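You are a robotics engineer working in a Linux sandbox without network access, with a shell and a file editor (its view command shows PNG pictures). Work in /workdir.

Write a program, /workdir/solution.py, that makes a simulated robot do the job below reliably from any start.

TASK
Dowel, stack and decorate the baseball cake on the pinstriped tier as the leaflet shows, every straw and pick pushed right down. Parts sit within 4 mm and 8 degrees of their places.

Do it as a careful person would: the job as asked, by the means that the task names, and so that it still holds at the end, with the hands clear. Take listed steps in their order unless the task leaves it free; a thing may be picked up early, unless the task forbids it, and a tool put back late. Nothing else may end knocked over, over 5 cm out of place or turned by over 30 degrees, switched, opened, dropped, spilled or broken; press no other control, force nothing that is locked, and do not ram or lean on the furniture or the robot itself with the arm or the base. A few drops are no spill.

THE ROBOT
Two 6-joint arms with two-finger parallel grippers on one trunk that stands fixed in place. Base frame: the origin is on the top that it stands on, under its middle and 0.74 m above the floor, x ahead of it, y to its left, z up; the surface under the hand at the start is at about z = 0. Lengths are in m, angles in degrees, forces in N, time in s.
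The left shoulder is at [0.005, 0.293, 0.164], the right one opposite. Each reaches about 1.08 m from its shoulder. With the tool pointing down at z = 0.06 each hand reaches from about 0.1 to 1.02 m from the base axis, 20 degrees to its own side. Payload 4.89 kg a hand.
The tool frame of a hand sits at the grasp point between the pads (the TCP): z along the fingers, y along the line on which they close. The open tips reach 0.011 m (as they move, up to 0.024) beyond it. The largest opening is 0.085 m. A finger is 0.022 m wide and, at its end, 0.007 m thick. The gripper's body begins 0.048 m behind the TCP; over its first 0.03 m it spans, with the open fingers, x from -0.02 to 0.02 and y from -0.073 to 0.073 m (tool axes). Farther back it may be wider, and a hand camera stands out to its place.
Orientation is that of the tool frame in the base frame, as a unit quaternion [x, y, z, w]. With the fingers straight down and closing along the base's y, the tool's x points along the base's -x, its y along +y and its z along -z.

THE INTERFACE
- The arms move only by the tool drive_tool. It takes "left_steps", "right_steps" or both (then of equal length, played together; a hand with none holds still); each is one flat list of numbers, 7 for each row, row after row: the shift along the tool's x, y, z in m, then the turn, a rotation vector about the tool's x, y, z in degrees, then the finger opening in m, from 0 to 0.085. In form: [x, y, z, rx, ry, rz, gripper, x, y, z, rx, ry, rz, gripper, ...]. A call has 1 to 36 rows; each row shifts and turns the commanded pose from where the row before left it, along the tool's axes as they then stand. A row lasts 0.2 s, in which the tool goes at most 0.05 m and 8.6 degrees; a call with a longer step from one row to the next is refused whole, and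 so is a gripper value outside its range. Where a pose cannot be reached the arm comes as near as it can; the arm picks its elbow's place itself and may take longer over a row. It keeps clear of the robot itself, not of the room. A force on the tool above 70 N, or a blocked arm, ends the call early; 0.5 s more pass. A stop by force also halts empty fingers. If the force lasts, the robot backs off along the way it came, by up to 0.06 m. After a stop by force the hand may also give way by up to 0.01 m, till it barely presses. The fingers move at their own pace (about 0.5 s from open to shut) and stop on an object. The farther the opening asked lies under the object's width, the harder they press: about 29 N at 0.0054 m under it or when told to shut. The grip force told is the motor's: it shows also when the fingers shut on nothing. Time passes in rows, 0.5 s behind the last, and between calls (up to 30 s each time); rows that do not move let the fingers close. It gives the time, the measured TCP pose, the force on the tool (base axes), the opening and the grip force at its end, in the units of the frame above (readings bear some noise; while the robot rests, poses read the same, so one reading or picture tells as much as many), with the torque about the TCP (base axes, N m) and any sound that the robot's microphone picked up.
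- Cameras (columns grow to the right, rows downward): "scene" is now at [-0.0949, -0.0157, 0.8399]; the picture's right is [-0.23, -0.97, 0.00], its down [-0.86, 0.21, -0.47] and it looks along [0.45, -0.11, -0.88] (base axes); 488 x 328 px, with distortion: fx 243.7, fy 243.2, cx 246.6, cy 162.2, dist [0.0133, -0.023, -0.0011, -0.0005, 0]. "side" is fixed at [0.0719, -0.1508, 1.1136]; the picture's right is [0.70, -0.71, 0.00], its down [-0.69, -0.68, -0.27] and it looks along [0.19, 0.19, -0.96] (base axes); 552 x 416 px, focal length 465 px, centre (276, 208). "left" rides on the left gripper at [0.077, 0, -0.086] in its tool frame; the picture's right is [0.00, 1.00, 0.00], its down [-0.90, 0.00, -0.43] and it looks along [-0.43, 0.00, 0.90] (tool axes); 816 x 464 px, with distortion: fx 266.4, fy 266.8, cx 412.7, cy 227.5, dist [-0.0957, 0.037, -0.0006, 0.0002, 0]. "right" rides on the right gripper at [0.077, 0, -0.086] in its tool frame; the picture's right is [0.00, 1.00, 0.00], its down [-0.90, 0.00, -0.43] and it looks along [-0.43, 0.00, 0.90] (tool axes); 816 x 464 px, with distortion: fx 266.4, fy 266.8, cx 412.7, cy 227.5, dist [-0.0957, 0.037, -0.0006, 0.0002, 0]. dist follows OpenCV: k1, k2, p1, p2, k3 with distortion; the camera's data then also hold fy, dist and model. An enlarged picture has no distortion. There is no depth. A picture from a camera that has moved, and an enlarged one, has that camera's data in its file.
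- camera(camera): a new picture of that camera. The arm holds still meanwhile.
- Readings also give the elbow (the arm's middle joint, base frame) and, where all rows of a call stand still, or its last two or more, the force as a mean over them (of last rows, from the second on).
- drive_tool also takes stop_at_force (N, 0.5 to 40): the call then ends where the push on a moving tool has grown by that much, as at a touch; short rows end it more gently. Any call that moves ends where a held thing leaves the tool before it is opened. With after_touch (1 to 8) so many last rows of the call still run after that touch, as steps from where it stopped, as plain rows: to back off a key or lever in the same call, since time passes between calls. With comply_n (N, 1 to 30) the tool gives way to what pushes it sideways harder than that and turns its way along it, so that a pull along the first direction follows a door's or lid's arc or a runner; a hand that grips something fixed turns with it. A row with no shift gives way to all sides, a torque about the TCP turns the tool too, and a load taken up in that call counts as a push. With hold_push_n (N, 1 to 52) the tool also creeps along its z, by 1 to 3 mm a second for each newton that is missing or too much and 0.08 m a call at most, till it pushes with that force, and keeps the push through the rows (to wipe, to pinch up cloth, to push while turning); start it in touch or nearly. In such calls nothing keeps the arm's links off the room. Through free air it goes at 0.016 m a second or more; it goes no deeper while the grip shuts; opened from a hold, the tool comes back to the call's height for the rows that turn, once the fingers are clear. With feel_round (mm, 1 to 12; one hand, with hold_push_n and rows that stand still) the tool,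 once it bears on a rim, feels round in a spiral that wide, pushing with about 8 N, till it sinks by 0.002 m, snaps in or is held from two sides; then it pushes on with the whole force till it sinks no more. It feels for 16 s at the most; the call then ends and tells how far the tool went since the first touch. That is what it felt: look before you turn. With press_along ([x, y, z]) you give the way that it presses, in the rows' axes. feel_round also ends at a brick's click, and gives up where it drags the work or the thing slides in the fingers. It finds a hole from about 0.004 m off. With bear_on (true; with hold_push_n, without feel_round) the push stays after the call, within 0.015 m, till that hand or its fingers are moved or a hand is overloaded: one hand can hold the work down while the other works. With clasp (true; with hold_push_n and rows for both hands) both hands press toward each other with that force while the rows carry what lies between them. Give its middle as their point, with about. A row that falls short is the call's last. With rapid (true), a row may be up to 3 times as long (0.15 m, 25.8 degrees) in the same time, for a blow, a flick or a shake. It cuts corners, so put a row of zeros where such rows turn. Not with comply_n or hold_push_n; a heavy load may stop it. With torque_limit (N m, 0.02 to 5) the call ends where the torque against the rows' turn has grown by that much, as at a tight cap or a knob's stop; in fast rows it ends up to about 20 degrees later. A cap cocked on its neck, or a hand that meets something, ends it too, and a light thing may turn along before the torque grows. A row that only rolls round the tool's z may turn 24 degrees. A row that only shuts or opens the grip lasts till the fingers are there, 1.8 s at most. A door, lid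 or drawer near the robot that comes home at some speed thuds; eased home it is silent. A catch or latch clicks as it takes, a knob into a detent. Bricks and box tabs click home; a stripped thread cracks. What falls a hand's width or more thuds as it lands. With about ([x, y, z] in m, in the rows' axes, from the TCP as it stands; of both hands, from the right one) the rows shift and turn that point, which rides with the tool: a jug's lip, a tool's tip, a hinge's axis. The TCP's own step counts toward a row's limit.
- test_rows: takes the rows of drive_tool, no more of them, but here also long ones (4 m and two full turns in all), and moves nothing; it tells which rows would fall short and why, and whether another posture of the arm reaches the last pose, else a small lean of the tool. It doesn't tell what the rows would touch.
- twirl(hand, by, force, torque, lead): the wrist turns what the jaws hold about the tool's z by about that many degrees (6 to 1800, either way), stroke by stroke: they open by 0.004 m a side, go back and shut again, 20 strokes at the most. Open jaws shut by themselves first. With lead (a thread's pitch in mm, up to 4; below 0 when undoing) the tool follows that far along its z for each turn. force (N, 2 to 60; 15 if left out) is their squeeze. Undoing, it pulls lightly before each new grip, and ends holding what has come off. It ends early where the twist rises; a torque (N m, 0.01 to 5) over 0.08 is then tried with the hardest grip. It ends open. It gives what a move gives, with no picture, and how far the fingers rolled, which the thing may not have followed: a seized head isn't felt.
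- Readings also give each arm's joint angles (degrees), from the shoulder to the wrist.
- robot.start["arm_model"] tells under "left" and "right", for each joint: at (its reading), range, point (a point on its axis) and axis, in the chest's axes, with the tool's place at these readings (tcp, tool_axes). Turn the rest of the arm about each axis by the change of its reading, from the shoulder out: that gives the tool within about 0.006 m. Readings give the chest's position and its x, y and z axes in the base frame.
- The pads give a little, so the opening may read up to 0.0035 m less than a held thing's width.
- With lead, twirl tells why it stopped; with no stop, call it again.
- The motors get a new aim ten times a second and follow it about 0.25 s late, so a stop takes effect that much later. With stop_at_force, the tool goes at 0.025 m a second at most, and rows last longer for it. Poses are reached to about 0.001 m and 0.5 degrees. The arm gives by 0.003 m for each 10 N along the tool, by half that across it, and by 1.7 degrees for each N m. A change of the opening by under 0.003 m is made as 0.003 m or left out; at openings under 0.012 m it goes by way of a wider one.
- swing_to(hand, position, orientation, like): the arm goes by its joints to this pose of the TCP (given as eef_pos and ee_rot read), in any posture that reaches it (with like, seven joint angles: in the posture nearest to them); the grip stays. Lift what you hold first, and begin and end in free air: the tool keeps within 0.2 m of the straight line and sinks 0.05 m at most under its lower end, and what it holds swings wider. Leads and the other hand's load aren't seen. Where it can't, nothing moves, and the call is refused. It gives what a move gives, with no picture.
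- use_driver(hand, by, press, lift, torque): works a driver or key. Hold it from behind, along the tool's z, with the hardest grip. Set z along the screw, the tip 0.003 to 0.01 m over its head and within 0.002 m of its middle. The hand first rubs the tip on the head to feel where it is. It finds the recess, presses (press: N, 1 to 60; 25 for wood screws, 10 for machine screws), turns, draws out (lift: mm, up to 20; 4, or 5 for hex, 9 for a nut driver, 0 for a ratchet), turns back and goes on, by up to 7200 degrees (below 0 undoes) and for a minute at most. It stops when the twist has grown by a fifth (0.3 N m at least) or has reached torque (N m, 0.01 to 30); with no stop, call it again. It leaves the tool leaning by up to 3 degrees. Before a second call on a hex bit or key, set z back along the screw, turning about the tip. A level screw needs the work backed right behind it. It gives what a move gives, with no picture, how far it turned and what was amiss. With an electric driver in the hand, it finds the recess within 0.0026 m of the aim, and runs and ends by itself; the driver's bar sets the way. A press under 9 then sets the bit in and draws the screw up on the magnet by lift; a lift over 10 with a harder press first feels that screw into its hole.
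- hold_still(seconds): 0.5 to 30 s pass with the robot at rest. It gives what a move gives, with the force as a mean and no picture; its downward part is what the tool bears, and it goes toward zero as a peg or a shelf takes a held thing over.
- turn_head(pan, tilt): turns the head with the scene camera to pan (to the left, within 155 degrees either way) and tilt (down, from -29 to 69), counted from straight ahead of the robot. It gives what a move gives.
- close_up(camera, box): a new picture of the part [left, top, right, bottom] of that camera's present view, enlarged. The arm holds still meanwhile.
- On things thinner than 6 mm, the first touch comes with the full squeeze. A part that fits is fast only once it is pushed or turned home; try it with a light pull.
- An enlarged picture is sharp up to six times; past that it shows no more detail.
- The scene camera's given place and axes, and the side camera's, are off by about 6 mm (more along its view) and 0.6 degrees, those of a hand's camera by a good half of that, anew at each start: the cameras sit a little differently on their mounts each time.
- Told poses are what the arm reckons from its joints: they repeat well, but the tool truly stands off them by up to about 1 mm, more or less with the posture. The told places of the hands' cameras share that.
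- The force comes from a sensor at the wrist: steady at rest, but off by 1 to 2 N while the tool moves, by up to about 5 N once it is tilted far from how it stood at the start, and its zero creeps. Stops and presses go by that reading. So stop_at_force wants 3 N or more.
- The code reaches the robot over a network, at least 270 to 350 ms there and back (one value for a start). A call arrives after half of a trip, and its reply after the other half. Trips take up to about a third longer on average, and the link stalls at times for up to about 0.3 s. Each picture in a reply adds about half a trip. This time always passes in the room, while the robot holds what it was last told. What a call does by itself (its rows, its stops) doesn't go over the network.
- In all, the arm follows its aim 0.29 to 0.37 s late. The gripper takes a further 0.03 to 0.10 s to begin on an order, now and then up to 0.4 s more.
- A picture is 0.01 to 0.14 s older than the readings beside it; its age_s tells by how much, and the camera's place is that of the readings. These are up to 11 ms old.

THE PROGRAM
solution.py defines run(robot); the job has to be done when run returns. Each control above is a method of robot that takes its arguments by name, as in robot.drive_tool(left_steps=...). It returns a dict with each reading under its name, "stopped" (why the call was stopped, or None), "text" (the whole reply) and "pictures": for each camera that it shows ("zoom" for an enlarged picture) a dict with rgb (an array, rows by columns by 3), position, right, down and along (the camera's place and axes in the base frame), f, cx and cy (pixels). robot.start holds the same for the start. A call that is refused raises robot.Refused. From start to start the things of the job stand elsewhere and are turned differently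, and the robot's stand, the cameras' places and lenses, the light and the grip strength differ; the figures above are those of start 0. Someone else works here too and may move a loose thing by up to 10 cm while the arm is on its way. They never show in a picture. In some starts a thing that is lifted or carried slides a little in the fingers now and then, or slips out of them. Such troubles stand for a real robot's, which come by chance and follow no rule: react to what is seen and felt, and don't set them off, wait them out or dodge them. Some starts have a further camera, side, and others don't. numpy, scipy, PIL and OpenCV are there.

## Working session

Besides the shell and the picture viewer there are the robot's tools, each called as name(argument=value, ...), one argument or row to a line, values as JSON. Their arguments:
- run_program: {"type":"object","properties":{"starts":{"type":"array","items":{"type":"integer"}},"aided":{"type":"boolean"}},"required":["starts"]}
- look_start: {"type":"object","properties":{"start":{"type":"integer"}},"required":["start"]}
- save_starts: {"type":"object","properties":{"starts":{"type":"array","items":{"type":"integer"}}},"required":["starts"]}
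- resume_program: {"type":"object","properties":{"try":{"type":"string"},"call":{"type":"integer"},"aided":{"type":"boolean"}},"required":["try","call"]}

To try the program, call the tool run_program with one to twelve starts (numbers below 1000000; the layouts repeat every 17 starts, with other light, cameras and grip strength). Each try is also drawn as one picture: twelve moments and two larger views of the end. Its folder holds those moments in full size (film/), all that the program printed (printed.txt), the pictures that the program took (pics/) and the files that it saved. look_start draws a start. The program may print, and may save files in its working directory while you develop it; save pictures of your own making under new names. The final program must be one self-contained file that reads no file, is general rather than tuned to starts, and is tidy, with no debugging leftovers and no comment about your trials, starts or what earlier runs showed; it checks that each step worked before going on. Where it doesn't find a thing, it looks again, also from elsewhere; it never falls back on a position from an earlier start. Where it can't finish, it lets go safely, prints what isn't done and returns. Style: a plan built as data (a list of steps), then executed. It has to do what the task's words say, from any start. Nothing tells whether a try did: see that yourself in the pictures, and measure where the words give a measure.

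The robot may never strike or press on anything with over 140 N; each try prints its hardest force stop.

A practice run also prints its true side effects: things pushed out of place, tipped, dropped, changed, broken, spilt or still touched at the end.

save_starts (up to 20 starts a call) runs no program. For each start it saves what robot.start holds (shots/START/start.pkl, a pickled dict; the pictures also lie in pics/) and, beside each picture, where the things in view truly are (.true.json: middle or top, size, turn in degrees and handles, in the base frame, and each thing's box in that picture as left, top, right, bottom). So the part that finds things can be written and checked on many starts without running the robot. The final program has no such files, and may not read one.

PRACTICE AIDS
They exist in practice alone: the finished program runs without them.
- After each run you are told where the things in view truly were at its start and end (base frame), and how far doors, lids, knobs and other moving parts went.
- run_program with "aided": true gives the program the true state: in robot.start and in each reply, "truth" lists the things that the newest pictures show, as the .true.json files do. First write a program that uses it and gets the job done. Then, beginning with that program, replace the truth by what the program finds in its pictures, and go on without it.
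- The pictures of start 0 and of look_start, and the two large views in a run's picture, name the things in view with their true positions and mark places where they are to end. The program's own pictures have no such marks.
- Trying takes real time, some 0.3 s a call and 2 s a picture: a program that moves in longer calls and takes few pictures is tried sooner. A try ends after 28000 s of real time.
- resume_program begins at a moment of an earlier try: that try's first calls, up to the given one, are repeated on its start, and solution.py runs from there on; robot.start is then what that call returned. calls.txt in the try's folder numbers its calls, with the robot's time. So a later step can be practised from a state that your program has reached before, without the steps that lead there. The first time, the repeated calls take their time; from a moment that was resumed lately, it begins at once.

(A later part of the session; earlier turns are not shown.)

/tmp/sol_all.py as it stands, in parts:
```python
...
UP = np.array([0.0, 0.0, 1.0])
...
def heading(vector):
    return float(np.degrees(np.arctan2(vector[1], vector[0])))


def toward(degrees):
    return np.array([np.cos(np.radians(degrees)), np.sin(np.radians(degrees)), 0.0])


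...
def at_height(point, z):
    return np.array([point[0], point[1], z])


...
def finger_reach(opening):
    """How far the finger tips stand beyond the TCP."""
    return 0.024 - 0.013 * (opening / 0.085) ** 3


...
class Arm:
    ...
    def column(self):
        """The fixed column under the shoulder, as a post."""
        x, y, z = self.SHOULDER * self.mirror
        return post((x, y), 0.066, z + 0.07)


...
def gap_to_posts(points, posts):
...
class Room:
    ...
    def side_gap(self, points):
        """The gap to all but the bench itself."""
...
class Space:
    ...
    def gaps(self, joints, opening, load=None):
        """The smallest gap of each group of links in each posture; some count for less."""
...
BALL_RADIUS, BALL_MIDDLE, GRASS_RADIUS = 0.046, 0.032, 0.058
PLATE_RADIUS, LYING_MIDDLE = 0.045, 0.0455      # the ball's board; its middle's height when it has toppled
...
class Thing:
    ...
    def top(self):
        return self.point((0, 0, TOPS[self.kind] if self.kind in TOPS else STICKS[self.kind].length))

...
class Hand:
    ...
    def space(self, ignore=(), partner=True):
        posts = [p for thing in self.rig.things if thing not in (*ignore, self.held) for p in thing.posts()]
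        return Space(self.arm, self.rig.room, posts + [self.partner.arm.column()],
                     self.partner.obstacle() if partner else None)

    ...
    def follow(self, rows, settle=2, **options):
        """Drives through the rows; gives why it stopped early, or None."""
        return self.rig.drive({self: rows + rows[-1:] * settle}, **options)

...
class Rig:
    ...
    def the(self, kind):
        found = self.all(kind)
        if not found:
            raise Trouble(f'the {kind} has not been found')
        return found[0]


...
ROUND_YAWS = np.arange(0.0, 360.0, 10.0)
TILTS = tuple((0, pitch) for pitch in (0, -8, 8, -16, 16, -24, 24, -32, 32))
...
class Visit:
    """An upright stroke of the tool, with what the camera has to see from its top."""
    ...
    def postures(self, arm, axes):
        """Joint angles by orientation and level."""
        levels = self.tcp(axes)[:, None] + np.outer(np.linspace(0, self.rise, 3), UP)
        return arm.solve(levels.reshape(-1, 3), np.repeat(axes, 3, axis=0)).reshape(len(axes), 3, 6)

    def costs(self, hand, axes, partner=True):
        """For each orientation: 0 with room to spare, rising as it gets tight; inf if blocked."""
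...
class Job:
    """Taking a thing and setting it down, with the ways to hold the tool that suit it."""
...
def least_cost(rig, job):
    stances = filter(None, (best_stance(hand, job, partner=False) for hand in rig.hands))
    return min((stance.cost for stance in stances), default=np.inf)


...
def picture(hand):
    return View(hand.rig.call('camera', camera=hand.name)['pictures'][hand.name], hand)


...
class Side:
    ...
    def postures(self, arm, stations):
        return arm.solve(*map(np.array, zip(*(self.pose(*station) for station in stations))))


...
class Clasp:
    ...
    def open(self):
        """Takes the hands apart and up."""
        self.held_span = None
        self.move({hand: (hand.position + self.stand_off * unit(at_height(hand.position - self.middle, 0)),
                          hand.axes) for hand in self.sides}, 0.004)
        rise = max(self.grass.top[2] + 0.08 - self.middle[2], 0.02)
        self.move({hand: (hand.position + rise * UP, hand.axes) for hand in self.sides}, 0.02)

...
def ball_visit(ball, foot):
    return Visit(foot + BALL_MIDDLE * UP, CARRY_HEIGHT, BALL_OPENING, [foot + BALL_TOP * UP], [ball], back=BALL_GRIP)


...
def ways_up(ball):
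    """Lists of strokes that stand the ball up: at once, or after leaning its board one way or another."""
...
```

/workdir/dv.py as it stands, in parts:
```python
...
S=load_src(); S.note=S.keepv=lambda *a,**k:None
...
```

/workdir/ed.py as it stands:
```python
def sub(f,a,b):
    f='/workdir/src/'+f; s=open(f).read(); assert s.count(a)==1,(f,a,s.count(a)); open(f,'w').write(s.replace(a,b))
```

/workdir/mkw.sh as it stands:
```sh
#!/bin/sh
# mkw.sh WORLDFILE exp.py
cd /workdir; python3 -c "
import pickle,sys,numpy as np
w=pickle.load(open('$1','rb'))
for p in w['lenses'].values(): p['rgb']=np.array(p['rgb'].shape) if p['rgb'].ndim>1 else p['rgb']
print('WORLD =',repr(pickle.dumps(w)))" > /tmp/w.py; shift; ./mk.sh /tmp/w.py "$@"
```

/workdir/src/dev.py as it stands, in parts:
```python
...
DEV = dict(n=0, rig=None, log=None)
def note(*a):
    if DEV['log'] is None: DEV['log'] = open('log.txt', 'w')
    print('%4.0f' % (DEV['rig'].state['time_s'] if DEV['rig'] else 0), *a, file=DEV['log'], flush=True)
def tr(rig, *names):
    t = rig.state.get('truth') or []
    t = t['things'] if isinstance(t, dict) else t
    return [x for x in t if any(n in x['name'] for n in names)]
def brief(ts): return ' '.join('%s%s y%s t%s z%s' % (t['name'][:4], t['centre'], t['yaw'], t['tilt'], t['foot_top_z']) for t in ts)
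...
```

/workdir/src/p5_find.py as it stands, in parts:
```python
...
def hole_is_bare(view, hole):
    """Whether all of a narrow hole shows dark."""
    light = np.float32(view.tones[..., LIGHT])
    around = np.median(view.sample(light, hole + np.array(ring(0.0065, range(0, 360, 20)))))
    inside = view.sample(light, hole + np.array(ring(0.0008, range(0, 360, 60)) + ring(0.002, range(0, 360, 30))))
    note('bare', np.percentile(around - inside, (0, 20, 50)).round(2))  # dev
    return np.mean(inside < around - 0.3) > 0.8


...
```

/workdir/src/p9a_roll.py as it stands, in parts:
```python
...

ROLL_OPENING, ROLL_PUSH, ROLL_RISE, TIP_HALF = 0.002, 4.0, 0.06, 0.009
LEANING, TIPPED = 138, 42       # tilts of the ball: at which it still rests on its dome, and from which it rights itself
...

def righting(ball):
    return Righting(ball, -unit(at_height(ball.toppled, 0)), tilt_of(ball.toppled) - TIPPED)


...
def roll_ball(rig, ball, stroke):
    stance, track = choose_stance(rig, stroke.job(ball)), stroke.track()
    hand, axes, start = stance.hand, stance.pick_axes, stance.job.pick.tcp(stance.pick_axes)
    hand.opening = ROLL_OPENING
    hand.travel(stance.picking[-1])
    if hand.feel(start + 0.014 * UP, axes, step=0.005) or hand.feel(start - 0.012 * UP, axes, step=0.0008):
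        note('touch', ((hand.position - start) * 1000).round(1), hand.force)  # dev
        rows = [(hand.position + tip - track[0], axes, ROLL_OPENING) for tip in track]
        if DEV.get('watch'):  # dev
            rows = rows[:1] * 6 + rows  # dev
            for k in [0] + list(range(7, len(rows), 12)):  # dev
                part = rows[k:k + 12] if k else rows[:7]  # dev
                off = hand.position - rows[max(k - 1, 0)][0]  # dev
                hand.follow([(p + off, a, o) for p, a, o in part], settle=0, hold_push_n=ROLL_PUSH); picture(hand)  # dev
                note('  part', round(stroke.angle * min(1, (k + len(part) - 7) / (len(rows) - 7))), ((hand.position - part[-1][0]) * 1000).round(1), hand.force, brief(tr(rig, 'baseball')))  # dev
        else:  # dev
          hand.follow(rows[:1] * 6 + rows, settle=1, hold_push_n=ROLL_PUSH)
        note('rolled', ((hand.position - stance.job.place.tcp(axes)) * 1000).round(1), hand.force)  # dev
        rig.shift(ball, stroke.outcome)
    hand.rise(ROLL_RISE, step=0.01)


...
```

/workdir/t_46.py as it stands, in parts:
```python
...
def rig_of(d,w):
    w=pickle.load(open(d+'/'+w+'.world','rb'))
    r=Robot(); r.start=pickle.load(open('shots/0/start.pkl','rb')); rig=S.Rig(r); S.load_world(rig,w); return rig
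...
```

```bash
cd /workdir; cut -c1-220 runs/062_start58/log.txt | head -80; cat t_roll.py; cat t_46.py
```

```text
 594 topple 0.007086993679404258 [0.9077 0.3304 0.2588]
 604 ball [0.1 0.4 0. ]
 622 pinch [  0.6   0.5 -25.7] 0.0804 15.8
 647 measure ball 0.23 [-16.   0.]
 647 lying 0.12 0.32 [ 0.5396 -0.54    0.0455] [-0.6703 -0.7382 -0.0751]
 647 ball [ 0.5396 -0.54    0.    ] (94, 48) base[0.534, -0.547, 0.044] y1.0 t108 z[-0.021, 0.108]
 647 strokes [(48, 52)] [ 0.5938 -0.4803  0.032 ]
 647 stance right 0.0 0
 657 touch [ 0.3 -0.3 15.3] [0.2 0.2 0.9]
 659   part 0 [-0.2  0.1 -2.8] [-0.3 -0.1  2.8] base[0.534, -0.547, 0.042] y1.0 t108 z[-0.023, 0.107]
 663   part 21 [  0.1   0.5 -13.1] [ 0.2 -0.7  1.6] base[0.546, -0.54, 0.041] y15.0 t128 z[-0.027, 0.108]
 667   part 42 [  0.5  -0.3 -21. ] [0.5 0.  0.7] base[0.557, -0.531, 0.04] y21.0 t148 z[-0.022, 0.101]
 670   part 52 [  0.   -0.7 -24.3] [0.3 0.1 0.6] base[0.563, -0.526, 0.039] y23.0 t159 z[-0.014, 0.093]
 670 rolled [ 0.3 -1.  -9.1] [0.3 0.1 0.6]
 676 measure ball 0.31 [  8. -24.]
 676 lying 0.38 0.15 [ 0.5676 -0.5371  0.0455] [ 0.3112  0.3216 -0.8943]
 683 measure ball 0.29 [-10. -10.]
 683 lying 0.55 0.07 [ 0.5657 -0.5368  0.0455] [ 0.2438  0.3456 -0.9062]
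 683 ball [ 0.5657 -0.5368  0.    ] (155, -125) base[0.566, -0.535, 0.04] y17.0 t154 z[-0.024, 0.103]
 683 strokes [(-125, 113)] [ 0.4915 -0.642   0.032 ]
 683 stance right 1.4 16
 700 touch [ 0.  -0.4 -1. ] [0.8 0.3 0.3]
 702   part 0 [-0.3 -0.7 -1.7] [0.6 1.  3. ] base[0.566, -0.535, 0.039] y17.0 t154 z[-0.025, 0.103]
 706   part 22 [-0.2 -2.1 -3. ] [0.3 1.4 3.1] base[0.557, -0.548, 0.04] y7.0 t131 z[-0.035, 0.115]
 710   part 43 [-0.7 -1.8 -2.5] [0.2 0.7 3.1] base[0.548, -0.56, 0.042] y-11.0 t109 z[-0.032, 0.116]
 714   part 65 [-0.6  0.   0.3] [0.9 1.  3.8] base[0.538, -0.573, 0.044] y-40.0 t88 z[-0.022, 0.11]
 718   part 86 [-1.  -0.2 -3.4] [0.5 0.5 0.4] base[0.532, -0.58, 0.046] y-37.0 t89 z[-0.02, 0.112]
 722   part 108 [-1.2 -0.5 -5.4] [0.2 0.7 0.3] base[0.606, -0.477, 0.046] y-32.0 t92 z[-0.021, 0.112]
 724   part 113 [-1.9 -1.2 -8.7] [0.3 0.8 0.6] base[0.574, -0.523, 0.039] y21.0 t169 z[-0.011, 0.09]
 724 rolled [-1.9 -1.6 -9.7] [0.3 0.8 0.6]
 733 measure ball 0.03 [-22.  -4.]
 733 lying 0.47 0.12 [ 0.5698 -0.519   0.0455] [ 0.0343 -0.2098 -0.9771]
 733 lying 0.27 -0.07 [ 0.2866 -0.6763  0.0455] [-0.5642  0.0034 -0.8256]
 733 lying 0.28 -0.07 [ 0.2841 -0.3929  0.0455] [-0.6173  0.6406 -0.4567]
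 745 measure ball -0.18 [22. 16.]
 745 lying 0.78 0.0 [ 0.5681 -0.5182  0.0455] [ 0.0109 -0.1904 -0.9816]
 745 ball [ 0.5681 -0.5182  0.    ] (169, 93) base[0.568, -0.52, 0.039] y20.0 t167 z[-0.011, 0.089]
 745 strokes [(134, 33), (123, 96)] [ 0.4866 -0.4029  0.032 ]
 745 stance right 0.0 0
 760 touch [0.6 0.2 0. ] [ 0.4 -0.1  0.8]
 762   part 0 [-0.  -0.4 -1.5] [-0.1 -0.5  2.4] base[0.568, -0.52, 0.038] y20.0 t168 z[-0.012, 0.088]
 766   part 21 [-0.1 -0.2 -3.3] [ 0.5 -0.2  3.1] base[0.559, -0.511, 0.039] y21.0 t150 z[-0.022, 0.101]
 769   part 33 [-0.1 -0.6 -5.3] [0.5 0.1 0.2] base[0.555, -0.506, 0.04] y22.0 t141 z[-0.025, 0.105]
 769 rolled [ 0.4 -0.4 -5.3] [0.5 0.1 0.2]
 775 measure ball 0.26 [ 20. -14.]
 775 lying 0.53 0.05 [ 0.555  -0.502   0.0455] [ 0.3236 -0.5375 -0.7787]
 775 ball [ 0.555 -0.502  0.   ] (141, 121) base[0.555, -0.506, 0.04] y22.0 t141 z[-0.025, 0.105]
 775 strokes [(121, 99)] [ 0.4943 -0.4011  0.032 ]
 775 stance right 0.0 0
 791 touch [ 0.2 -0.4 -3. ] [0.4 0.1 0.5]
 794   part 0 [-0.2 -0.1 -2.8] [ 0.6 -0.5  2.5] base[0.555, -0.505, 0.04] y22.0 t140 z[-0.025, 0.105]
 798   part 21 [ 0.1  0.  -3.5] [ 1.4 -1.2  5.5] base[0.548, -0.493, 0.041] y25.0 t120 z[-0.027, 0.108]
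 802   part 42 [-0.1 -0.  -1.4] [ 1.2 -0.2  5.2] base[0.539, -0.478, 0.043] y29.0 t96 z[-0.016, 0.102]
 806   part 64 [-1.5 -0.7 -5. ] [ 0.3 -0.3  1.7] base[0.531, -0.466, 0.045] y31.0 t88 z[-0.012, 0.101]
 810   part 85 [-1.3 -1.  -9.7] [ 0.3 -0.9  1.9] base[0.524, -0.455, 0.051] y33.0 t77 z[-0.012, 0.113]
 813   part 99 [-1.4 -1.2 -7.8] [0.6 0.3 2.4] base[0.517, -0.443, 0.057] y35.0 t61 z[-0.01, 0.124]
 813 rolled [ -1.1  -1.6 -10.9] [0.6 0.3 2.4]
 819 measure ball 0.03 [-14.  16.]
 819 lying 0.25 0.27 [ 0.5884 -0.5328  0.0455] [-0.4199  0.1042 -0.9016]
 819 lying 0.22 -0.06 [ 0.2213 -0.4242  0.0455] [-0.7411 -0.1918 -0.6434]
 829 measure ball 0.3 [12. -4.]
 829 lying 0.49 0.07 [ 0.5882 -0.5323  0.0455] [-0.3905  0.1913 -0.9005]
 829 ball [ 0.5882 -0.5323  0.    ] (154, -26) base[0.585, -0.532, 0.04] y17.0 t154 z[-0.024, 0.103]
 829 strokes [(136, 66), (124, 96)] [ 0.4865 -0.4     0.032 ]
 829 stance right 0.0 0
 843 touch [-0.  -0.6  1.6] [ 0.2 -0.4  0.6]
 846   part 0 [ 0.1  0.5 -2.1] [0.1 0.1 2.1] base[0.584, -0.532, 0.039] y17.0 t155 z[-0.024, 0.102]
 850   part 21 [ 0.5  0.3 -3. ] [0.5 0.  2.7] base[0.574, -0.522, 0.038] y13.0 t169 z[-0.011, 0.088]
from t_46 import *
import time
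S.note=lambda *a: print('    ',*a)
CASES=(('053_start58',(0.431,-0.683),140),('057_start81',(0.396,-0.17),155),('057_start65',(0.659,-0.585),167),('053_start67',(0.616,-0.124),143),('053_start58',(0.55,-0.52),140))
for d,pos,tilt in CASES:
  print(d,pos)
  for hd in (0,120,240):
    rig=rig_of('runs/'+d,'w_short_straw_3'); b=rig.the('ball'); b.foot=np.array([*pos,0]); b.toppled=-np.sin(np.radians(tilt))*S.toward(hd)+np.cos(np.radians(tilt))*S.UP
    t0=time.time()
    try: s=S.plan_stroke(rig,b); print("      ",type(s).__name__,((s.track()[[0,-1]]-s.middles[[0,-1]])*1000).round().tolist(),end="")
    except S.Trouble as t: print('    ',t,end='')
    print(' %.1fs'%(time.time()-t0))
from dv import *
exec(open('src/dev.py').read().split('def save_world')[1].join(['def save_world','']),S.__dict__)
class Robot:
    class Refused(Exception): pass
def rig_of(d,w):
    w=pickle.load(open(d+'/'+w+'.world','rb'))
    r=Robot(); r.start=pickle.load(open('shots/0/start.pkl','rb')); rig=S.Rig(r); S.load_world(rig,w); return rig
if __name__=='__main__':
    rig=rig_of('runs/038_start46','w_checking_the_cameras'); print(rig.room)
    ball=rig.the('ball'); h=rig.right
    for tilt in S.LOOK_TILTS:
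        offset=-S.fingers_down(0,tilt)@(S.CAMERA+0.2*S.CLEAR_RAY)
        visit=S.Visit(ball.top+offset[2]*S.UP,0.0,h.opening,[ball.top],aside=offset[0])
        axes=np.array([S.fingers_down(y,tilt) for y in S.ROUND_YAWS]); J=visit.postures(h.arm,axes)[:,0]
        g=h.space(partner=False).gaps(J,h.opening); i=g.min(1).argmax(); print(tilt,J[i].round(),g[i],h.space().shoulder_gap(h.joints[0],J[i:i+1,0]))
    print(h.joints)
```

```bash
cd /workdir; cat src/p6_survey.py
```

```text
# ---------------------------------------------------------------- the survey

LOOK = {'base': (0.27, 0.125), 'grass': (0.22, 0.075), 'ball': (0.2, 0.06), 'rack': (0.3, 0.16)}


def glance(rig):
    """Wide pictures of the bench, for which the hands only rise and tilt."""
    views = [View(rig.lenses[hand.name], hand) for hand in rig.hands]
    moves = {}
    for hand in rig.hands:
        wrist = at_height(hand.position - Arm.TOOL * hand.axes[:, 2], 0.62)
        axes = fingers_down(180, np.clip(100 * (wrist[0] - 0.34), -20, 32))
        joints = hand.arm.solve(wrist + Arm.TOOL * axes[:, 2], axes)[0]
        if np.isfinite(joints).all():
            rows = hand.along([hand.joints, joints])
            moves[hand] = rows + rows[-1:] * 2
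    if moves:
        rig.drive(moves)
    for hand in rig.hands:
        view = picture(hand)
        keepv(view, 'glance_' + hand.name)  # dev
        view.grey = hand.grey = view.measure_grey()
        views[rig.hands.index(hand)].grey = hand.grey
        views.append(view)
    return views


def candidates(rig, views, kind):
    """Likely places of a kind of thing in wide pictures, where nothing else is known to stand."""
    found = [match for view in views for match in
             hints(view, kind, np.array([0.38, view.origin[1], 0]), (0.3, 0.56), 3)]
    taken = [thing for thing in rig.things if thing.kind in TOPS]
    taken += [thing for thing in rig.mistaken if thing.kind == kind]
    kept = []
    for _, thing in sorted(found, key=lambda match: -match[0]):
        if all(apart(thing.foot, other.foot) > 0.08 + 0.06 * (other.kind == 'base') for other in taken + kept):
            kept.append(thing)
    return kept


def add_findings(rig, views):
    """Adds what the pictures show of the things that are not known yet."""
    for kind in ('base', 'grass'):
        if not rig.all(kind):
            rig.things += candidates(rig, views, kind)[:1]
    wanted = [kinds for kinds in RACKS if not rig.all(kinds[0])]
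    for rack in candidates(rig, views, 'rack') if wanted else []:
        for kinds in wanted:
            fit, sticks = max((read_rack([view], rack, kinds) for view in views), key=lambda read: read[0])
            if fit > 0.7 and not rig.all(kinds[0]):
                rig.things += [rack, *sticks]
    if not rig.all('ball'):
        rig.things += candidates(rig, views, 'ball')[:1]
    rig.wide_views += views
    bound_room(rig)
    find_wall(rig)


def bound_room(rig):
    """Counts the bench beyond the things of the job as taken."""
    room, points = rig.room, []
    for thing in rig.things:
        points += [(x + r, y + r) for x, y, r, *_ in thing.posts() if thing.kind != 'ball']
    if points:
        far, left = np.max(points, axis=0)
        room.leaflet_foot, room.neighbour = far + 0.002, left + 0.025
        room.leaflet_end = min(thing.foot[1] for thing in rig.things if thing.kind in TOPS) + 0.08


def missing(rig):
    return [kind for kind in (*TOPS, RACKS[0][0], RACKS[1][0]) if not rig.all(kind)]


def other_viewpoints(rig, around):
    """Wide pictures from one place after another, the nearest first."""
    room = rig.room
    spots = [np.array([x, y, 0.05]) for x in (0.28, 0.48) for y in np.arange(-0.75, 0.4, 0.22) if room.right_wall + 0.1 < y]
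    spots += [np.array([0.64, (room.right_wall + room.leaflet_end) / 2, 0.05])] * (room.leaflet_end > room.right_wall)
    for spot in sorted(spots, key=lambda spot: apart(spot, around)):
        try:
            hand = go_and_look(rig.hands, spot, 0.42, ignore=rig.things)
        except Trouble:
            continue
        yield picture(hand)


def find_wall(rig):
    start = min([rig.right.position[1] - 0.03] + [y - r for thing in rig.things for _, y, r, *_ in thing.posts()])
    gap = first_line(rig.wide_views, edge(np.array([0.2, start, 0]), np.array([0.45, start, 0]), 40),
                     np.array([0.0, -1.0, 0.0]), 0.45)
    rig.room.right_wall = start - (0.06 if gap is None else gap - 0.015)


def find_leaflet(rig):
    """Moves the limits of the free bench out to the leaflet's foot and its right end."""
    room, base = rig.room, rig.the('base')
    hand = go_and_look(rig.hands, np.array([room.leaflet_foot + 0.03, base.foot[1], 0.03]), 0.4,
                       yaws=np.arange(150.0, 211, 10), ignore=rig.things)
    view = picture(hand)
    keepv(view, 'leaflet')  # dev
    start = np.array([room.leaflet_foot - 0.01, base.foot[1], 0])
    gap = first_line([view], edge(start, start + [0, 0.25, 0], 40), np.array([1.0, 0.0, 0.0]), 0.2)
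    if gap is not None:
        room.leaflet_foot = start[0] + gap - 0.003
        start = np.array([start[0] + gap, base.foot[1] - 0.17, 0])
        gap = first_faint_line(view, start, start + [0.1, 0, 0.2], np.array([0.0, 1.0, 0.0]), 0.15)
        room.leaflet_end = start[1] + gap - 0.005


def calibrate(hand):
    """Finds how the hand's camera sits, from the base tier's holes as seen from three sides."""
    base, views = hand.rig.the('base'), []
    for yaw, distance, tilt in ((180, 0.33, 1), (60, 0.22, 19), (300, 0.22, 11)):
        with suppress(Trouble):
            go_and_look([hand], base.top, distance, yaw + np.arange(-40.0, 41, 10),
                        sorted(LOOK_TILTS, key=lambda other: abs(other - tilt)))
            views.append(close_up(hand, base.top, 0.115))
            keepv(views[-1], 'cal_' + hand.name)  # dev
    mount = fit_mount(views, base)
    if mount is None:
        examine([hand], base)
        raise Trouble(f'the {hand.name} camera could not be checked against the base tier')
    hand.mount = mount
    note('mount', hand.name, (mount[:3] * 1000).round(1), np.degrees(mount[3:]).round(2))  # dev


def measure(rig, view, thing, reach):
    """The thing as a picture places it within `reach` of where it was, or None."""
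    stacked = any(rider.kind in TOPS for rider in rig.riders(thing))
    score, seen = search(view, thing.kind, thing.foot, reach, stacked)[0]
    note('measure', thing.kind, round(score, 2), ((seen.foot - thing.foot)[:2] * 1000).round())  # dev
    if score < SURE[thing.kind]:
        if thing.toppled is None:
            return None
        score, seen = fit_lying_ball(view, thing.foot)
        return seen if score > SURE['toppled'] else None
    seen.yaw = thing.yaw + wrap(seen.yaw - thing.yaw, YAW_SEARCH[thing.kind][0])
    if thing.kind == 'rack':
        return fit_rack(view, seen)
    seen = fit_tier(view, seen, filled=[turn('z', -thing.yaw) @ (rider.foot - thing.foot) for rider in rig.things
                                        if rider.on is thing and (stacked or 'straw' not in rider.kind)])
    if seen and thing.kind == 'ball':
        seen.yaw = fit_ball_yaw(view, seen)
    return seen


def lying_hints(rig, view, others):
    """Likely places of a toppled ball on the open bench, as (score, thing)."""
    def open_to_view(ball):
        sight = np.linspace(ball.foot + LYING_MIDDLE * UP, view.origin, 12)
        posts = [p for other in others for p in other.posts()]
        return ball.foot[0] > 0.15 and rig.room.gap(sight).min() > -0.01 and gap_to_posts(sight[:1], posts)[0] > 0.025

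    pale = [ball for score, ball in search_ball(view, at_height(view.origin, 0), 0.4, 10)
            if score > 0.25 and open_to_view(ball)]
    fits = sorted((fit_lying_ball(view, ball.foot) for ball in pale[:3]), key=lambda fit: -fit[0])
    return [(score, ball) for score, ball in fits if score > SURE['toppled'] and open_to_view(ball)]


def relocate(rig, thing, hand, ruled_out):
    """Looks over the bench for a thing that is not where it was: from here, then from elsewhere."""
    views = itertools.chain([picture(hand)], other_viewpoints(rig, thing.foot))
    stacked = any(rider.kind in TOPS for rider in rig.riders(thing))
    others = [other for other in rig.things if other is not thing and other.on is None] + ruled_out
    for reach, view in zip((0.2, 0.2, 0.3, 0.3, 0.4, 0.4, 0.4, 0.4), views):
        keepv(view, 'relocate')  # dev
        found = hints(view, thing.kind, at_height(thing.foot, 0), reach, 2, stacked)
        for _, seen in found + (lying_hints(rig, view, others) if thing.kind == 'ball' else []):
            if all(apart(seen.foot, other.foot) > 0.08 for other in others):
                seen.yaw = thing.yaw + wrap(seen.yaw - thing.yaw, YAW_SEARCH[thing.kind][0])
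                rig.shift(thing, seen)
                thing.on = None
                return
    raise Trouble(f'the {thing.kind} cannot be found again')


def reread_rack(rig, view, rack):
    """Corrects where the rack's sticks stand and face, for the kinds that a close picture shows clearly."""
    sticks = rig.riders(rack)
    read = read_rack([view], rack, [stick.kind for stick in sticks])[1]
    unclear = {seen.kind for seen in read if likeness([view], seen) < 0.6}
    note('unclear', unclear)  # dev
    for stick, seen in zip(sticks, read):
        if stick.kind not in unclear:
            stick.foot, stick.yaw = seen.foot, seen.yaw


def examine(hands, thing):
    """Takes a close look at a tier or a rack and notes where it stands."""
    rig, (distance, margin) = hands[0].rig, LOOK[thing.kind]
    ruled_out = []
    for attempt in range(4):
        hand = go_and_look(hands, thing.top, distance, ignore=[thing, *rig.riders(thing)])
        view = close_up(hand, thing.top, margin if thing.toppled is None else 1.5 * margin)
        keepv(view, 'examine_' + thing.kind)  # dev
        seen = measure(rig, view, thing, 0.025)
        if seen:
            rig.shift(thing, seen)
            if thing.kind == 'rack':
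                reread_rack(rig, view, thing)
            return
        if attempt and thing.toppled is not None:
            ruled_out.append(replace(thing))
        relocate(rig, thing, hand, ruled_out)
    raise Trouble(f'the {thing.kind} cannot be made out')


def find_the_rest(rig):
    """Looks from one place after another till nothing is missing."""
    views = other_viewpoints(rig, at_height((0.4, rig.room.right_wall + 0.2), 0))
    while missing(rig):
        view = next(views, None)
        if view is None:
            rig.mistaken.clear()
            raise Trouble('not found: ' + ', '.join(missing(rig)))
        keepv(view, 'elsewhere')  # dev
        add_findings(rig, [view])
    note('found', *['%s %s %d' % (t.kind, t.foot[:2].round(3), t.yaw) for t in rig.things if t.kind in TOPS])  # dev


def find_things(rig):
    add_findings(rig, glance(rig))
    find_the_rest(rig)


def check_cameras(rig):
    for hand in rig.hands:
        calibrate(hand)


def measure_things(rig):
    """Takes a close look at each thing; what does not bear it is looked for elsewhere."""
    find_the_rest(rig)
    for thing in sorted((t for t in rig.things if t.kind in TOPS), key=lambda t: -t.foot[1]):
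        try:
            examine(rig.hands, thing)
        except OutOfReach:
            continue
        except Trouble:
            rig.mistaken.append(thing)
            rig.things = [other for other in rig.things if thing not in (other, other.on)]
            raise
    bound_room(rig)
    find_leaflet(rig)
    note('measured', *['%s %s %.1f' % (t.kind, t.foot[:2].round(4), t.yaw) for t in rig.things if t.kind in TOPS], rig.room)  # dev
```

```bash
cd /workdir; cat > /tmp/ed1.py <<'E'
from ed import sub
sub('p5_find.py', '''    note('bare', np.percentile(around - inside, (0, 20, 50)).round(2))  # dev
    return np.mean(inside < around - 0.3) > 0.8
''', '''    note('bare', np.percentile(around - inside, (0, 30, 50)).round(2))  # dev
    return np.mean(inside < around - 0.75) > 0.7
''')
sub('p5_find.py', '"""Whether all of a narrow hole shows dark."""', '"""Whether most of a narrow hole shows dark."""')
s=open('src/p9a_roll.py').read()
a=s.index('ROLL_OPENING, ROLL_PUSH'); b=s.index('def righting(ball)')
s=s[:a]+'''ROLL_OPENING, ROLL_PUSH, ROLL_RISE, TIP_HALF = 0.002, 3.5, 0.06, 0.009
LEANING, TIPPED = 138, 35       # tilts of the ball: at which it still rests on its dome, and from which it rights itself


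def tilt_of(top):
    return np.degrees(np.arccos(top[2]))


@dataclass
class Stroke:
    """The shut finger tips rest on the toppled ball's board and roll it one way."""
    ball: Thing
    way: np.ndarray
    angle: float

    def __post_init__(self):
        angles = np.radians(np.linspace(0, self.angle, int(self.angle / 1.8) + 2))
        self.tops = Rotation.from_rotvec(np.outer(angles, np.cross(UP, self.way))).apply(self.ball.toppled)
        on_rim = BALL_MIDDLE * self.tops[:, 2] + PLATE_RADIUS * np.hypot(*self.tops[:, :2].T)
        heights = np.maximum(LYING_MIDDLE, on_rim)
        advance = (np.cumsum(heights) - heights[0]) * angles[1]
        self.middles = self.ball.foot + np.outer(advance, self.way) + np.outer(heights, UP)
        self.boards = self.middles - BALL_MIDDLE * self.tops
        self.outcome = replace(self.ball, foot=at_height(self.middles[-1], 0), toppled=self.tops[-1])

    def job(self, ball):
        first, *_, last = self.track()
        askew = abs(np.sin(np.radians(ROUND_YAWS - heading(self.way))))
        return Job(*(Visit(tip, ROLL_RISE, ROLL_OPENING, [], [ball], back=finger_reach(0)) for tip in (first, last)),
                   turns=[0], yaw_costs=2 * askew)


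class Rocking(Stroke):
    """Rolls the ball by the middle of its board, which stays uppermost."""

    def track(self):
        return self.boards + np.outer(TIP_HALF * np.tan(np.arccos(-self.tops[:, 2])), UP)


class Righting(Stroke):
    """Rolls the ball by the top of its board's rim, till it tips over the bottom of that rim."""

    def __post_init__(self):
        super().__post_init__()
        self.outcome = replace(self.ball, foot=self.outcome.foot + 0.027 * self.way, toppled=None)

    def track(self):
        return self.boards + PLATE_RADIUS * np.cross(self.tops, np.cross(self.way, UP))


'''+s[b:]
open('src/p9a_roll.py','w').write(s)
E
python3 /tmp/ed1.py; cat > /tmp/t.py <<'E'
import sys; sys.path.insert(0,'/workdir')
from dv import *
b=S.Thing('ball',np.zeros(3),toppled=np.array([-np.sin(np.radians(141)),0,np.cos(np.radians(141))]))
r=S.righting(b); print(r.way); print((np.c_[r.track(),r.middles]*1000).round()[::5], r.outcome.foot)
E
python3 /tmp/t.py; python3 t_roll.py
```

```text
[ 1. -0. -0.]
[[-15.   0.  99.   0.   0.  46.]
 [  1.   0. 100.   7.   0.  46.]
 [ 17.   0. 101.  14.   0.  46.]
 [ 32.   0. 100.  21.   0.  46.]
 [ 48.   0.  97.  29.   0.  46.]
 [ 63.   0.  94.  36.   0.  46.]
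 [ 77.   0.  90.  43.   0.  47.]
 [ 91.   0.  88.  51.   0.  51.]
 [105.   0.  84.  59.   0.  53.]
 [117.   0.  78.  67.   0.  55.]
 [129.   0.  70.  76.   0.  55.]
 [139.   0.  60.  84.   0.  54.]] [0.118 0.    0.   ]
053_start58 (0.431, -0.683)
     the ball lies where it cannot be stood up 0.4s
     strokes [(2, 47), (60, 103)] [ 0.526 -0.581  0.032]
       Rocking [[-10.0, 18.0, 32.0], [11.0, 19.0, 32.0]] 1.0s
     the ball lies where it cannot be stood up 1.6s
057_start81 (0.396, -0.17)
     strokes [(-99, 39), (-60, 103)] [ 0.449 -0.301  0.032]
       Rocking [[14.0, 0.0, 33.0], [11.0, -19.0, 32.0]] 0.5s
     strokes [(-69, 67), (-75, 103)] [ 0.445 -0.331  0.032]
       Rocking [[-7.0, 12.0, 33.0], [6.0, -21.0, 32.0]] 0.6s
     strokes [(-36, 32), (-75, 103)] [ 0.447 -0.297  0.032]
       Rocking [[-7.0, -12.0, 33.0], [6.0, -21.0, 32.0]] 0.5s
057_start65 (0.659, -0.585)
     strokes [(122, 48), (105, 103)] [ 0.609 -0.441  0.032]
       Rocking [[7.0, 0.0, 33.0], [-6.0, 21.0, 32.0]] 1.0s
     strokes [(120, 29), (120, 103)] [ 0.59  -0.465  0.032]
       Rocking [[-4.0, 6.0, 33.0], [-11.0, 19.0, 32.0]] 1.1s
     strokes [(131, 45), (150, 103)] [ 0.535 -0.501  0.032]
       Rocking [[-4.0, -6.0, 33.0], [-19.0, 11.0, 32.0]] 1.0s
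053_start67 (0.616, -0.124)
     strokes [(-124, 53), (-75, 103)] [ 0.623 -0.271  0.032]
       Rocking [[19.0, 0.0, 32.0], [6.0, -21.0, 32.0]] 1.5s
     the ball lies where it cannot be stood up 3.8s
     the ball lies where it cannot be stood up 2.8s
053_start58 (0.55, -0.52)
     strokes [(0, 105)] [ 0.667 -0.52   0.032]
       Righting [[-14.0, 0.0, 53.0], [55.0, 0.0, -0.0]] 0.5s
     strokes [(120, 105)] [ 0.491 -0.418  0.032]
       Righting [[7.0, -12.0, 53.0], [-28.0, 48.0, -0.0]] 0.5s
     strokes [(-120, 105)] [ 0.491 -0.622  0.032]
       Righting [[7.0, 12.0, 53.0], [-28.0, -48.0, -0.0]] 0.6s
```

```bash
cd /workdir; cat > /tmp/t.py <<'E'
import sys; sys.path.insert(0,'/workdir')
from t_46 import *
for d,pos,tilt,hd in (('053_start67',(0.616,-0.124),143,120),('053_start58',(0.431,-0.683),140,0),('053_start58',(0.431,-0.683),140,240)):
    rig=rig_of('runs/'+d,'w_short_straw_3'); ball=b=rig.the('ball'); b.foot=np.array([*pos,0]); b.toppled=-np.sin(np.radians(tilt))*S.toward(hd)+np.cos(np.radians(tilt))*S.UP
    print(d,rig.room,[(t.kind,t.foot[:2].round(3).tolist(),round(t.yaw)) for t in rig.things if t.kind in S.TOPS and t.on is None])
    posts = [p for thing in rig.things if thing is not ball for p in thing.posts()]+S.MAST + [hand.arm.column() for hand in rig.hands]
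    for strokes in S.ways_up(b):
        end = strokes[-1].outcome.foot
        middles = np.concatenate([stroke.middles for stroke in strokes] + [[end + S.LYING_MIDDLE * S.UP]])
        g1,g2=S.gap_to_posts(middles, posts)-0.046, rig.room.side_gap(middles)-0.046
        g=np.minimum(g1,g2)
        ok=g.min() > min(g[0], 0.005) - 0.004
        pick = S.ball_visit(ball, end)
        jobs = [stroke.job(ball) for stroke in strokes] + [S.Job(pick, pick, turns=[0], tilts=S.BALL_TILTS)]
        print([(round(S.heading(s.way)), round(s.angle)) for s in strokes], (np.array([g1[0],g1.min(),g2[0],g2.min()])*1000).round(), ok, [round(S.least_cost(rig,j),1) for j in jobs] if ok else '')
E
python3 /tmp/t.py
```

```text
053_start67 Room(right_wall=np.float64(-0.5280212298513414), leaflet_foot=np.float64(0.5236), leaflet_end=np.float64(-0.10894632620992681), neighbour=np.float64(0.34158631836404274)) [('base', [0.34, -0.034], -180), ('rack', [0.264, -0.33], 116), ('rack', [0.211, 0.214], 86), ('ball', [0.616, -0.124], 207)]
[(120, 108)] [125.  54. -31. -79.] False 
[(-146, 25), (150, 103)] [125.   9. -31. -48.] False 
[(-135, 35), (165, 103)] [125.   9. -31. -31.] True [inf, np.float64(3.0), np.float64(0.0)]
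[(-125, 45), (180, 103)] [125.  24. -31. -31.] True [inf, np.float64(2.7), np.float64(0.0)]
[(-116, 53), (-165, 103)] [125.  52. -31. -31.] True [inf, np.float64(2.2), np.float64(0.0)]
[(-108, 61), (-150, 103)] [125.  88. -31. -31.] True [inf, np.float64(1.1), np.float64(0.0)]
[(-100, 66), (-135, 103)] [125. 125. -31. -31.] True [inf, np.float64(0.9), np.float64(0.0)]
[(-92, 71), (-120, 103)] [125. 125. -31. -31.] True [inf, np.float64(1.6), np.float64(0.0)]
[(-84, 75), (-105, 103)] [125. 125. -31. -31.] True [inf, np.float64(1.6), np.float64(0.0)]
[(-76, 77), (-90, 103)] [125. 125. -31. -31.] True [inf, np.float64(1.6), np.float64(0.0)]
[(-68, 79), (-75, 103)] [125. 125. -31. -31.] True [inf, np.float64(6.2), np.float64(0.7)]
[(-60, 79), (-60, 103)] [125. 125. -31. -31.] True [inf, np.float64(8.7), np.float64(1.8)]
[(-52, 79), (-45, 103)] [125. 125. -31. -49.] False 
[(-44, 77), (-30, 103)] [125. 125. -31. -73.] False 
[(-36, 75), (-15, 103)] [125. 125. -31. -88.] False 
[(-28, 71), (0, 103)] [125. 125. -31. -94.] False 
[(-20, 66), (15, 103)] [125. 125. -31. -90.] False 
[(-12, 61), (30, 103)] [125. 125. -31. -79.] False 
[(-4, 53), (45, 103)] [ 125.  125.  -31. -110.] False 
[(5, 45), (60, 103)] [ 125.  125.  -31. -134.] False 
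[(15, 35), (75, 103)] [ 125.  125.  -31. -150.] False 
[(26, 25), (90, 103)] [ 125.  125.  -31. -124.] False 
053_start58 Room(right_wall=np.float64(-0.716615466883765), leaflet_foot=np.float64(0.5337333333333334), leaflet_end=np.float64(-0.2947010874635517), neighbour=np.float64(0.14114185522932626)) [('base', [0.353, -0.224], 180), ('rack', [0.362, -0.554], 95), ('rack', [0.266, 0.014], 86), ('ball', [0.431, -0.683], 126)]
[(0, 105)] [ -4.  -4. -12. -12.] True [inf, np.float64(1.9)]
[(101, 25), (30, 103)] [ -4. -22. -12. -12.] False 
[(110, 37), (45, 103)] [ -4. -31. -12. -12.] False 
[(118, 47), (60, 103)] [ -4. -40. -12. -12.] False 
[(126, 56), (75, 103)] [ -4. -41. -12. -12.] False 
[(134, 63), (90, 103)] [ -4. -43. -12. -12.] False 
[(142, 69), (105, 103)] [ -4. -41. -12. -12.] False 
[(149, 74), (120, 103)] [ -4. -50. -12. -12.] False 
[(157, 78), (135, 103)] [ -4. -50. -12. -12.] False 
[(165, 80), (150, 103)] [ -4. -41. -12. -12.] False 
[(172, 82), (165, 103)] [ -4. -35. -12. -12.] False 
[(180, 82), (180, 103)] [ -4. -20. -12. -12.] False 
[(-172, 82), (-165, 103)] [ -4. -11. -12. -51.] False 
[(-165, 80), (-150, 103)] [ -4.  -7. -12. -87.] False 
[(-157, 78), (-135, 103)] [  -4.   -5.  -12. -118.] False 
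[(-149, 74), (-120, 103)] [  -4.   -4.  -12. -143.] False 
[(-142, 69), (-105, 103)] [  -4.   -4.  -12. -158.] False 
[(-134, 63), (-90, 103)] [  -4.   -4.  -12. -164.] False 
[(-126, 56), (-75, 103)] [  -4.   -4.  -12. -160.] False 
[(-118, 47), (-60, 103)] [  -4.   -4.  -12. -146.] False 
[(-110, 37), (-45, 103)] [  -4.   -4.  -12. -122.] False 
[(-101, 25), (-30, 103)] [ -4.  -4. -12. -90.] False 
053_start58 Room(right_wall=np.float64(-0.716615466883765), leaflet_foot=np.float64(0.5337333333333334), leaflet_end=np.float64(-0.2947010874635517), neighbour=np.float64(0.14114185522932626)) [('base', [0.353, -0.224], 180), ('rack', [0.362, -0.554], 95), ('rack', [0.266, 0.014], 86), ('ball', [0.431, -0.683], 126)]
[(-120, 105)] [  -4.   -4.  -12. -114.] False 
[(-19, 25), (-90, 103)] [  -4.   -4.  -12. -135.] False 
[(-10, 37), (-75, 103)] [  -4.   -4.  -12. -129.] False 
[(-2, 47), (-60, 103)] [  -4.   -4.  -12. -114.] False 
[(6, 56), (-45, 103)] [ -4.  -4. -12. -90.] False 
[(14, 63), (-30, 103)] [ -4.  -4. -12. -58.] False 
[(22, 69), (-15, 103)] [ -4.  -4. -12. -22.] False 
[(29, 74), (0, 103)] [ -4.  -4. -12. -12.] True [inf, np.float64(3.6), np.float64(1.9)]
[(37, 78), (15, 103)] [ -4.  -4. -12. -12.] True [inf, np.float64(2.7), np.float64(0.9)]
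[(45, 80), (30, 103)] [ -4.  -5. -12. -12.] True [inf, np.float64(2.3), np.float64(0.1)]
[(52, 82), (45, 103)] [ -4.  -8. -12. -12.] True [inf, np.float64(1.5), np.float64(0.0)]
[(60, 82), (60, 103)] [ -4. -12. -12. -12.] True [inf, np.float64(0.9), np.float64(0.0)]
[(68, 82), (75, 103)] [ -4. -16. -12. -12.] False 
[(75, 80), (90, 103)] [ -4. -22. -12. -12.] False 
[(83, 78), (105, 103)] [ -4. -40. -12. -12.] False 
[(91, 74), (120, 103)] [ -4. -41. -12. -12.] False 
[(98, 69), (135, 103)] [ -4. -41. -12. -12.] False 
[(106, 63), (150, 103)] [ -4. -47. -12. -12.] False 
[(114, 56), (165, 103)] [ -4. -51. -12. -12.] False 
[(122, 47), (-180, 103)] [ -4. -41. -12. -12.] False 
[(130, 37), (-165, 103)] [ -4. -33. -12. -20.] False 
[(139, 25), (-150, 103)] [ -4. -23. -12. -57.] False 
```

```bash
cd /workdir; cat > /tmp/t.py <<'E'
import sys; sys.path.insert(0,'/workdir')
from t_46 import *
d,pos,tilt,hd='053_start58',(0.431,-0.683),140,0
rig=rig_of('runs/'+d,'w_short_straw_3'); ball=b=rig.the('ball'); b.foot=np.array([*pos,0]); b.toppled=-np.sin(np.radians(tilt))*S.toward(hd)+np.cos(np.radians(tilt))*S.UP
job=S.righting(b).job(b); h=rig.right
for v in (job.pick,job.place):
  print(v.spot)
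  for tilt in job.tilts+((16,0),(-16,0),(24,0),(-24,0)):
    axes=job.axes(job.yaws,tilt); J=v.postures(h.arm,axes); g=h.space([b],False).gaps(J.reshape(-1,6),0.002).reshape(len(axes),3,-1).min(1)
    i=g.min(1).argmax(); print(tilt,job.yaws[i],(g[i]*1000).round(),J[i,0].round(), v.costs(h,axes,False).min())
E
python3 /tmp/t.py
```

```text
[ 0.417 -0.683  0.099]
(0, 0) 50.0 [  89.   86.  -22.  -23. 1000.] [-54.   0. 125. 125.  90.  76.] inf
(0, -8) 120.0 [  89.   86.    7.  -11. 1000.] [-53.  -3. 131. 136.  91.   7.] inf
(0, 8) 210.0 [  92.   87.  -19.  -28. 1000.] [-49.   2. 122. 123.  98. -79.] inf
(0, -16) 50.0 [  98.   89.    4.   -8. 1000.] [-44.   3. 124. 128. 106.  86.] inf
(0, 16) 210.0 [  97.   88.  -14.  -21. 1000.] [-45.   5. 120. 121. 105. -74.] inf
(0, -24) 50.0 [ 105.   91.   18.   -3. 1000.] [-40.   5. 124. 129. 114.  90.] inf
(0, 24) 220.0 [ 105.   90.    5.  -11. 1000.] [-40.   7. 120. 123. 114. -79.] inf
(0, -32) 40.0 [ 113.   91.   14.    5. 1000.] [-36.  10. 119. 120. 121. 106.] 4.44042983530822
(0, 32) 220.0 [ 113.   91.   14.    3. 1000.] [-36.  10. 119. 120. 121. -74.] 6.066561527839433
(16, 0) 130.0 [  98.   88.   -5.   -3. 1000.] [-44.   4. 122. 124. 106.   6.] inf
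(-16, 0) 330.0 [  97.   89.   12.   -9. 1000.] [-45.   2. 126. 132. 105. 165.] inf
(24, 0) 130.0 [ 105.   90.    5.    3. 1000.] [-40.   7. 120. 123. 114.  11.] 10.118383659886351
(-24, 0) 330.0 [ 105.   91.   29.    1. 1000.] [-40.   3. 127. 135. 114. 169.] inf
[ 0.577 -0.683  0.052]
(0, 0) 0.0 [ 104.   82.  -63.  -41. 1000.] [-40.  21. 107. 128.  90. 140.] inf
(0, -8) 100.0 [ 109.   84.  -35.  -12. 1000.] [-38.  20. 111. 137.  95.  42.] inf
(0, 8) 330.0 [ 103.   84.  -43.  -28. 1000.] [-41.  19. 114. 140.  88. 169.] inf
(0, -16) 100.0 [ 115.   86.   -8.    5. 1000.] [-35.  20. 115. 146. 101.  44.] inf
(0, 16) 330.0 [ 101.   84.  -25.  -21. 1000.] [-42.  17. 120. 153.  87. 169.] inf
(0, -24) 100.0 [ 123.   87.   18.   23. 1000.] [-32.  21. 118. 156. 107.  45.] 0.0
(0, 24) 270.0 [ 126.   87.   17.  -13. 1000.] [ -31.   22.  115.  150.  110. -123.] inf
(0, -32) 90.0 [ 135.   88.   40.   27. 1000.] [-28.  24. 117. 157. 118.  58.] 0.0
(0, 32) 270.0 [ 135.   88.   40.    9. 1000.] [ -28.   24.  117.  157.  118. -122.] 1.6758744809090045
(16, 0) 210.0 [ 110.   85.  -10.   -9. 1000.] [-38.  19. 118. 151.  96. -68.] inf
(-16, 0) 30.0 [ 110.   85.  -10.   -9. 1000.] [-38.  19. 118. 151.  96. 112.] inf
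(24, 0) 210.0 [ 114.   86.   13.    4. 1000.] [-36.  19. 123. 164. 100. -68.] 4.768379925388647
(-24, 0) 40.0 [ 109.   85.    8.    5. 1000.] [-38.  18. 124. 166.  95. 101.] 4.768379925388665
```

```bash
cd /workdir; cat > /tmp/ed1.py <<'E'
from ed import sub
s=open('src/p9a_roll.py').read()
a=s.index("        if DEV.get('watch'):"); b=s.index("        note('rolled'")
s=s[:a]+'''        push = dict(hold_push_n=ROLL_PUSH, press_along=(-axes[2]).round(4).tolist())
        if DEV.get('watch'): watch_roll(hand, rows, stroke, push); rows = None  # dev
        if rows:  # dev
         hand.follow(rows[:1] * 6 + rows, settle=1, **push)
'''+s[b:]
s=s.replace("turns=[0], yaw_costs=2 * askew)","turns=[0], tilts=TILTS + ((0, -40), (0, 40)), yaw_costs=2 * askew)")
open('src/p9a_roll.py','w').write(s)
E
python3 /tmp/ed1.py; cat >> e27.py <<'E'
def watch_roll(hand, rows, stroke, push):
    rows = rows[:1] * 6 + rows
    for k in [0] + list(range(7, len(rows), 12)):
        part = rows[k:k + 12] if k else rows[:7]
        off = hand.position - rows[max(k - 1, 0)][0]
        hand.follow([(p + off, a, o) for p, a, o in part], settle=0, **push); picture(hand)
        note('  part', round(stroke.angle * min(1, (k + len(part) - 7) / (len(rows) - 7))), ((hand.position - part[-1][0]) * 1000).round(1), hand.force, brief(tr(hand.rig, 'baseball')))
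E
sed -i 's/+ 260/+ 200/' e27.py
python3 t_roll.py | head -8; ./mkw.sh runs/053_start58/w_short_straw_3.world e27.py
```

```text
053_start58 (0.431, -0.683)
     strokes [(0, 105)] [ 0.548 -0.683  0.032]
       Righting [[-14.0, 0.0, 53.0], [55.0, 0.0, -0.0]] 0.9s
     strokes [(2, 47), (60, 103)] [ 0.526 -0.581  0.032]
       Rocking [[-10.0, 18.0, 32.0], [11.0, 19.0, 32.0]] 1.3s
     strokes [(37, 78), (15, 103)] [ 0.592 -0.616  0.032]
       Rocking [[-10.0, -18.0, 32.0], [21.0, 6.0, 32.0]] 1.7s
057_start81 (0.396, -0.17)
```

resume_program(
  try="053_start58",
  call=232,
  aided=true,
)

```text
start 58: the program crashed; ended at 791 s after 73 calls; force stops 0; side effects: tier ball is still touched; picture: runs/063_start58/film.png
truly, at the start (base frame, m): pinstriped tier middle [0.352, -0.223, 0.054], turned -90.0 degrees; grass tier middle [0.442, 0.009, 0.031], turned -87.0 degrees; baseball tier middle [0.517, -0.555, 0.039], turned -144.0 degrees; long dowel straw middle [0.238, -0.054, 0.067], turned 86.0 degrees; long dowel straw middle [0.291, 0.034, 0.067], turned 86.0 degrees; long dowel straw middle [0.288, -0.011, 0.067], turned 86.0 degrees; long dowel straw middle [0.284, -0.057, 0.067], turned 86.0 degrees; short dowel straw middle [0.249, 0.084, 0.049], turned 86.0 degrees; short dowel straw middle [0.245, 0.038, 0.049], turned 86.0 degrees; short dowel straw middle [0.242, -0.008, 0.049], turned 86.0 degrees; centre rod middle [0.295, 0.08, 0.099], turned 86.0 degrees; bat candle middle [0.331, -0.486, 0.063], turned 95.0 degrees; bat candle middle [0.335, -0.532, 0.063], turned 95.0 degrees; bat candle middle [0.339, -0.578, 0.063], turned 95.0 degrees; bat candle middle [0.343, -0.624, 0.063], turned 95.0 degrees; bat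 candle middle [0.381, -0.528, 0.063], turned 95.0 degrees
truly, at the end (base frame, m): pinstriped tier middle [0.352, -0.223, 0.054], turned -90.0 degrees; grass tier middle [0.352, -0.222, 0.138], turned -91.0 degrees; baseball tier middle [0.577, -0.491, 0.039], turned 46.0 degrees; short dowel straw middle [0.383, -0.223, 0.14], turned 123.0 degrees; centre rod middle [0.351, -0.223, 0.106], turned 66.0 degrees; pennant middle [0.392, -0.648, 0.072], turned -85.0 degrees; topper holder middle [0.36, -0.553, 0.02], turned -85.0 degrees; cake leaflet middle [0.632, -0.07, 0.133], turned -90.0 degrees
Traceback (most recent call last):
  File "solution.py", line 2852, in run
    stand_ball_up(rig, ball)
    ~~~~~~~~~~~~~^^^^^^^^^^^
  File "solution.py", line 2609, in stand_ball_up
    roll_ball(rig, ball, plan_stroke(rig, ball))
    ~~~~~~~~~^^^^^^^^^^^^^^^^^^^^^^^^^^^^^^^^^^^
  File "solution.py", line 2594, in roll_ball
    if DEV.get('watch'): watch_roll(hand, rows, stroke, push); rows = None  # dev
                         ~~~~~~~~~~^^^^^^^^^^^^^^^^^^^^^^^^^^
  File "solution.py", line 2859, in watch_roll
    hand.follow([(p + off, a, o) for p, a, o in part], settle=0, **push); picture(hand)
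    ~~~~~~~~~~~^^^^^^^^^^^^^^^^^^^^^^^^^^^^^^^^^^^^^^^^^^^^^^^^^^^^^^^^^
  File "solution.py", line 520, in follow
    return self.rig.drive({self: rows + rows[-1:] * settle}, **options)
           ~~~~~~~~~~~~~~^^^^^^^^^^^^^^^^^^^^^^^^^^^^^^^^^^^^^^^^^^^^^^
  File "solution.py", line 645, in drive
    stopped = self.call('drive_tool', **chunk, **options)['stopped']
              ~~~~~~~~~^^^^^^^^^^^^^^^^^^^^^^^^^^^^^^^^^^
  File "solution.py", line 630, in call
    assert self.state['time_s'] < DEV.get('limit', 2400), 'time limit'  # dev
           ^^^^^^^^^^^^^^^^^^^^^^^^^^^^^^^^^^^^^^^^^^^^^
AssertionError: time limit
```

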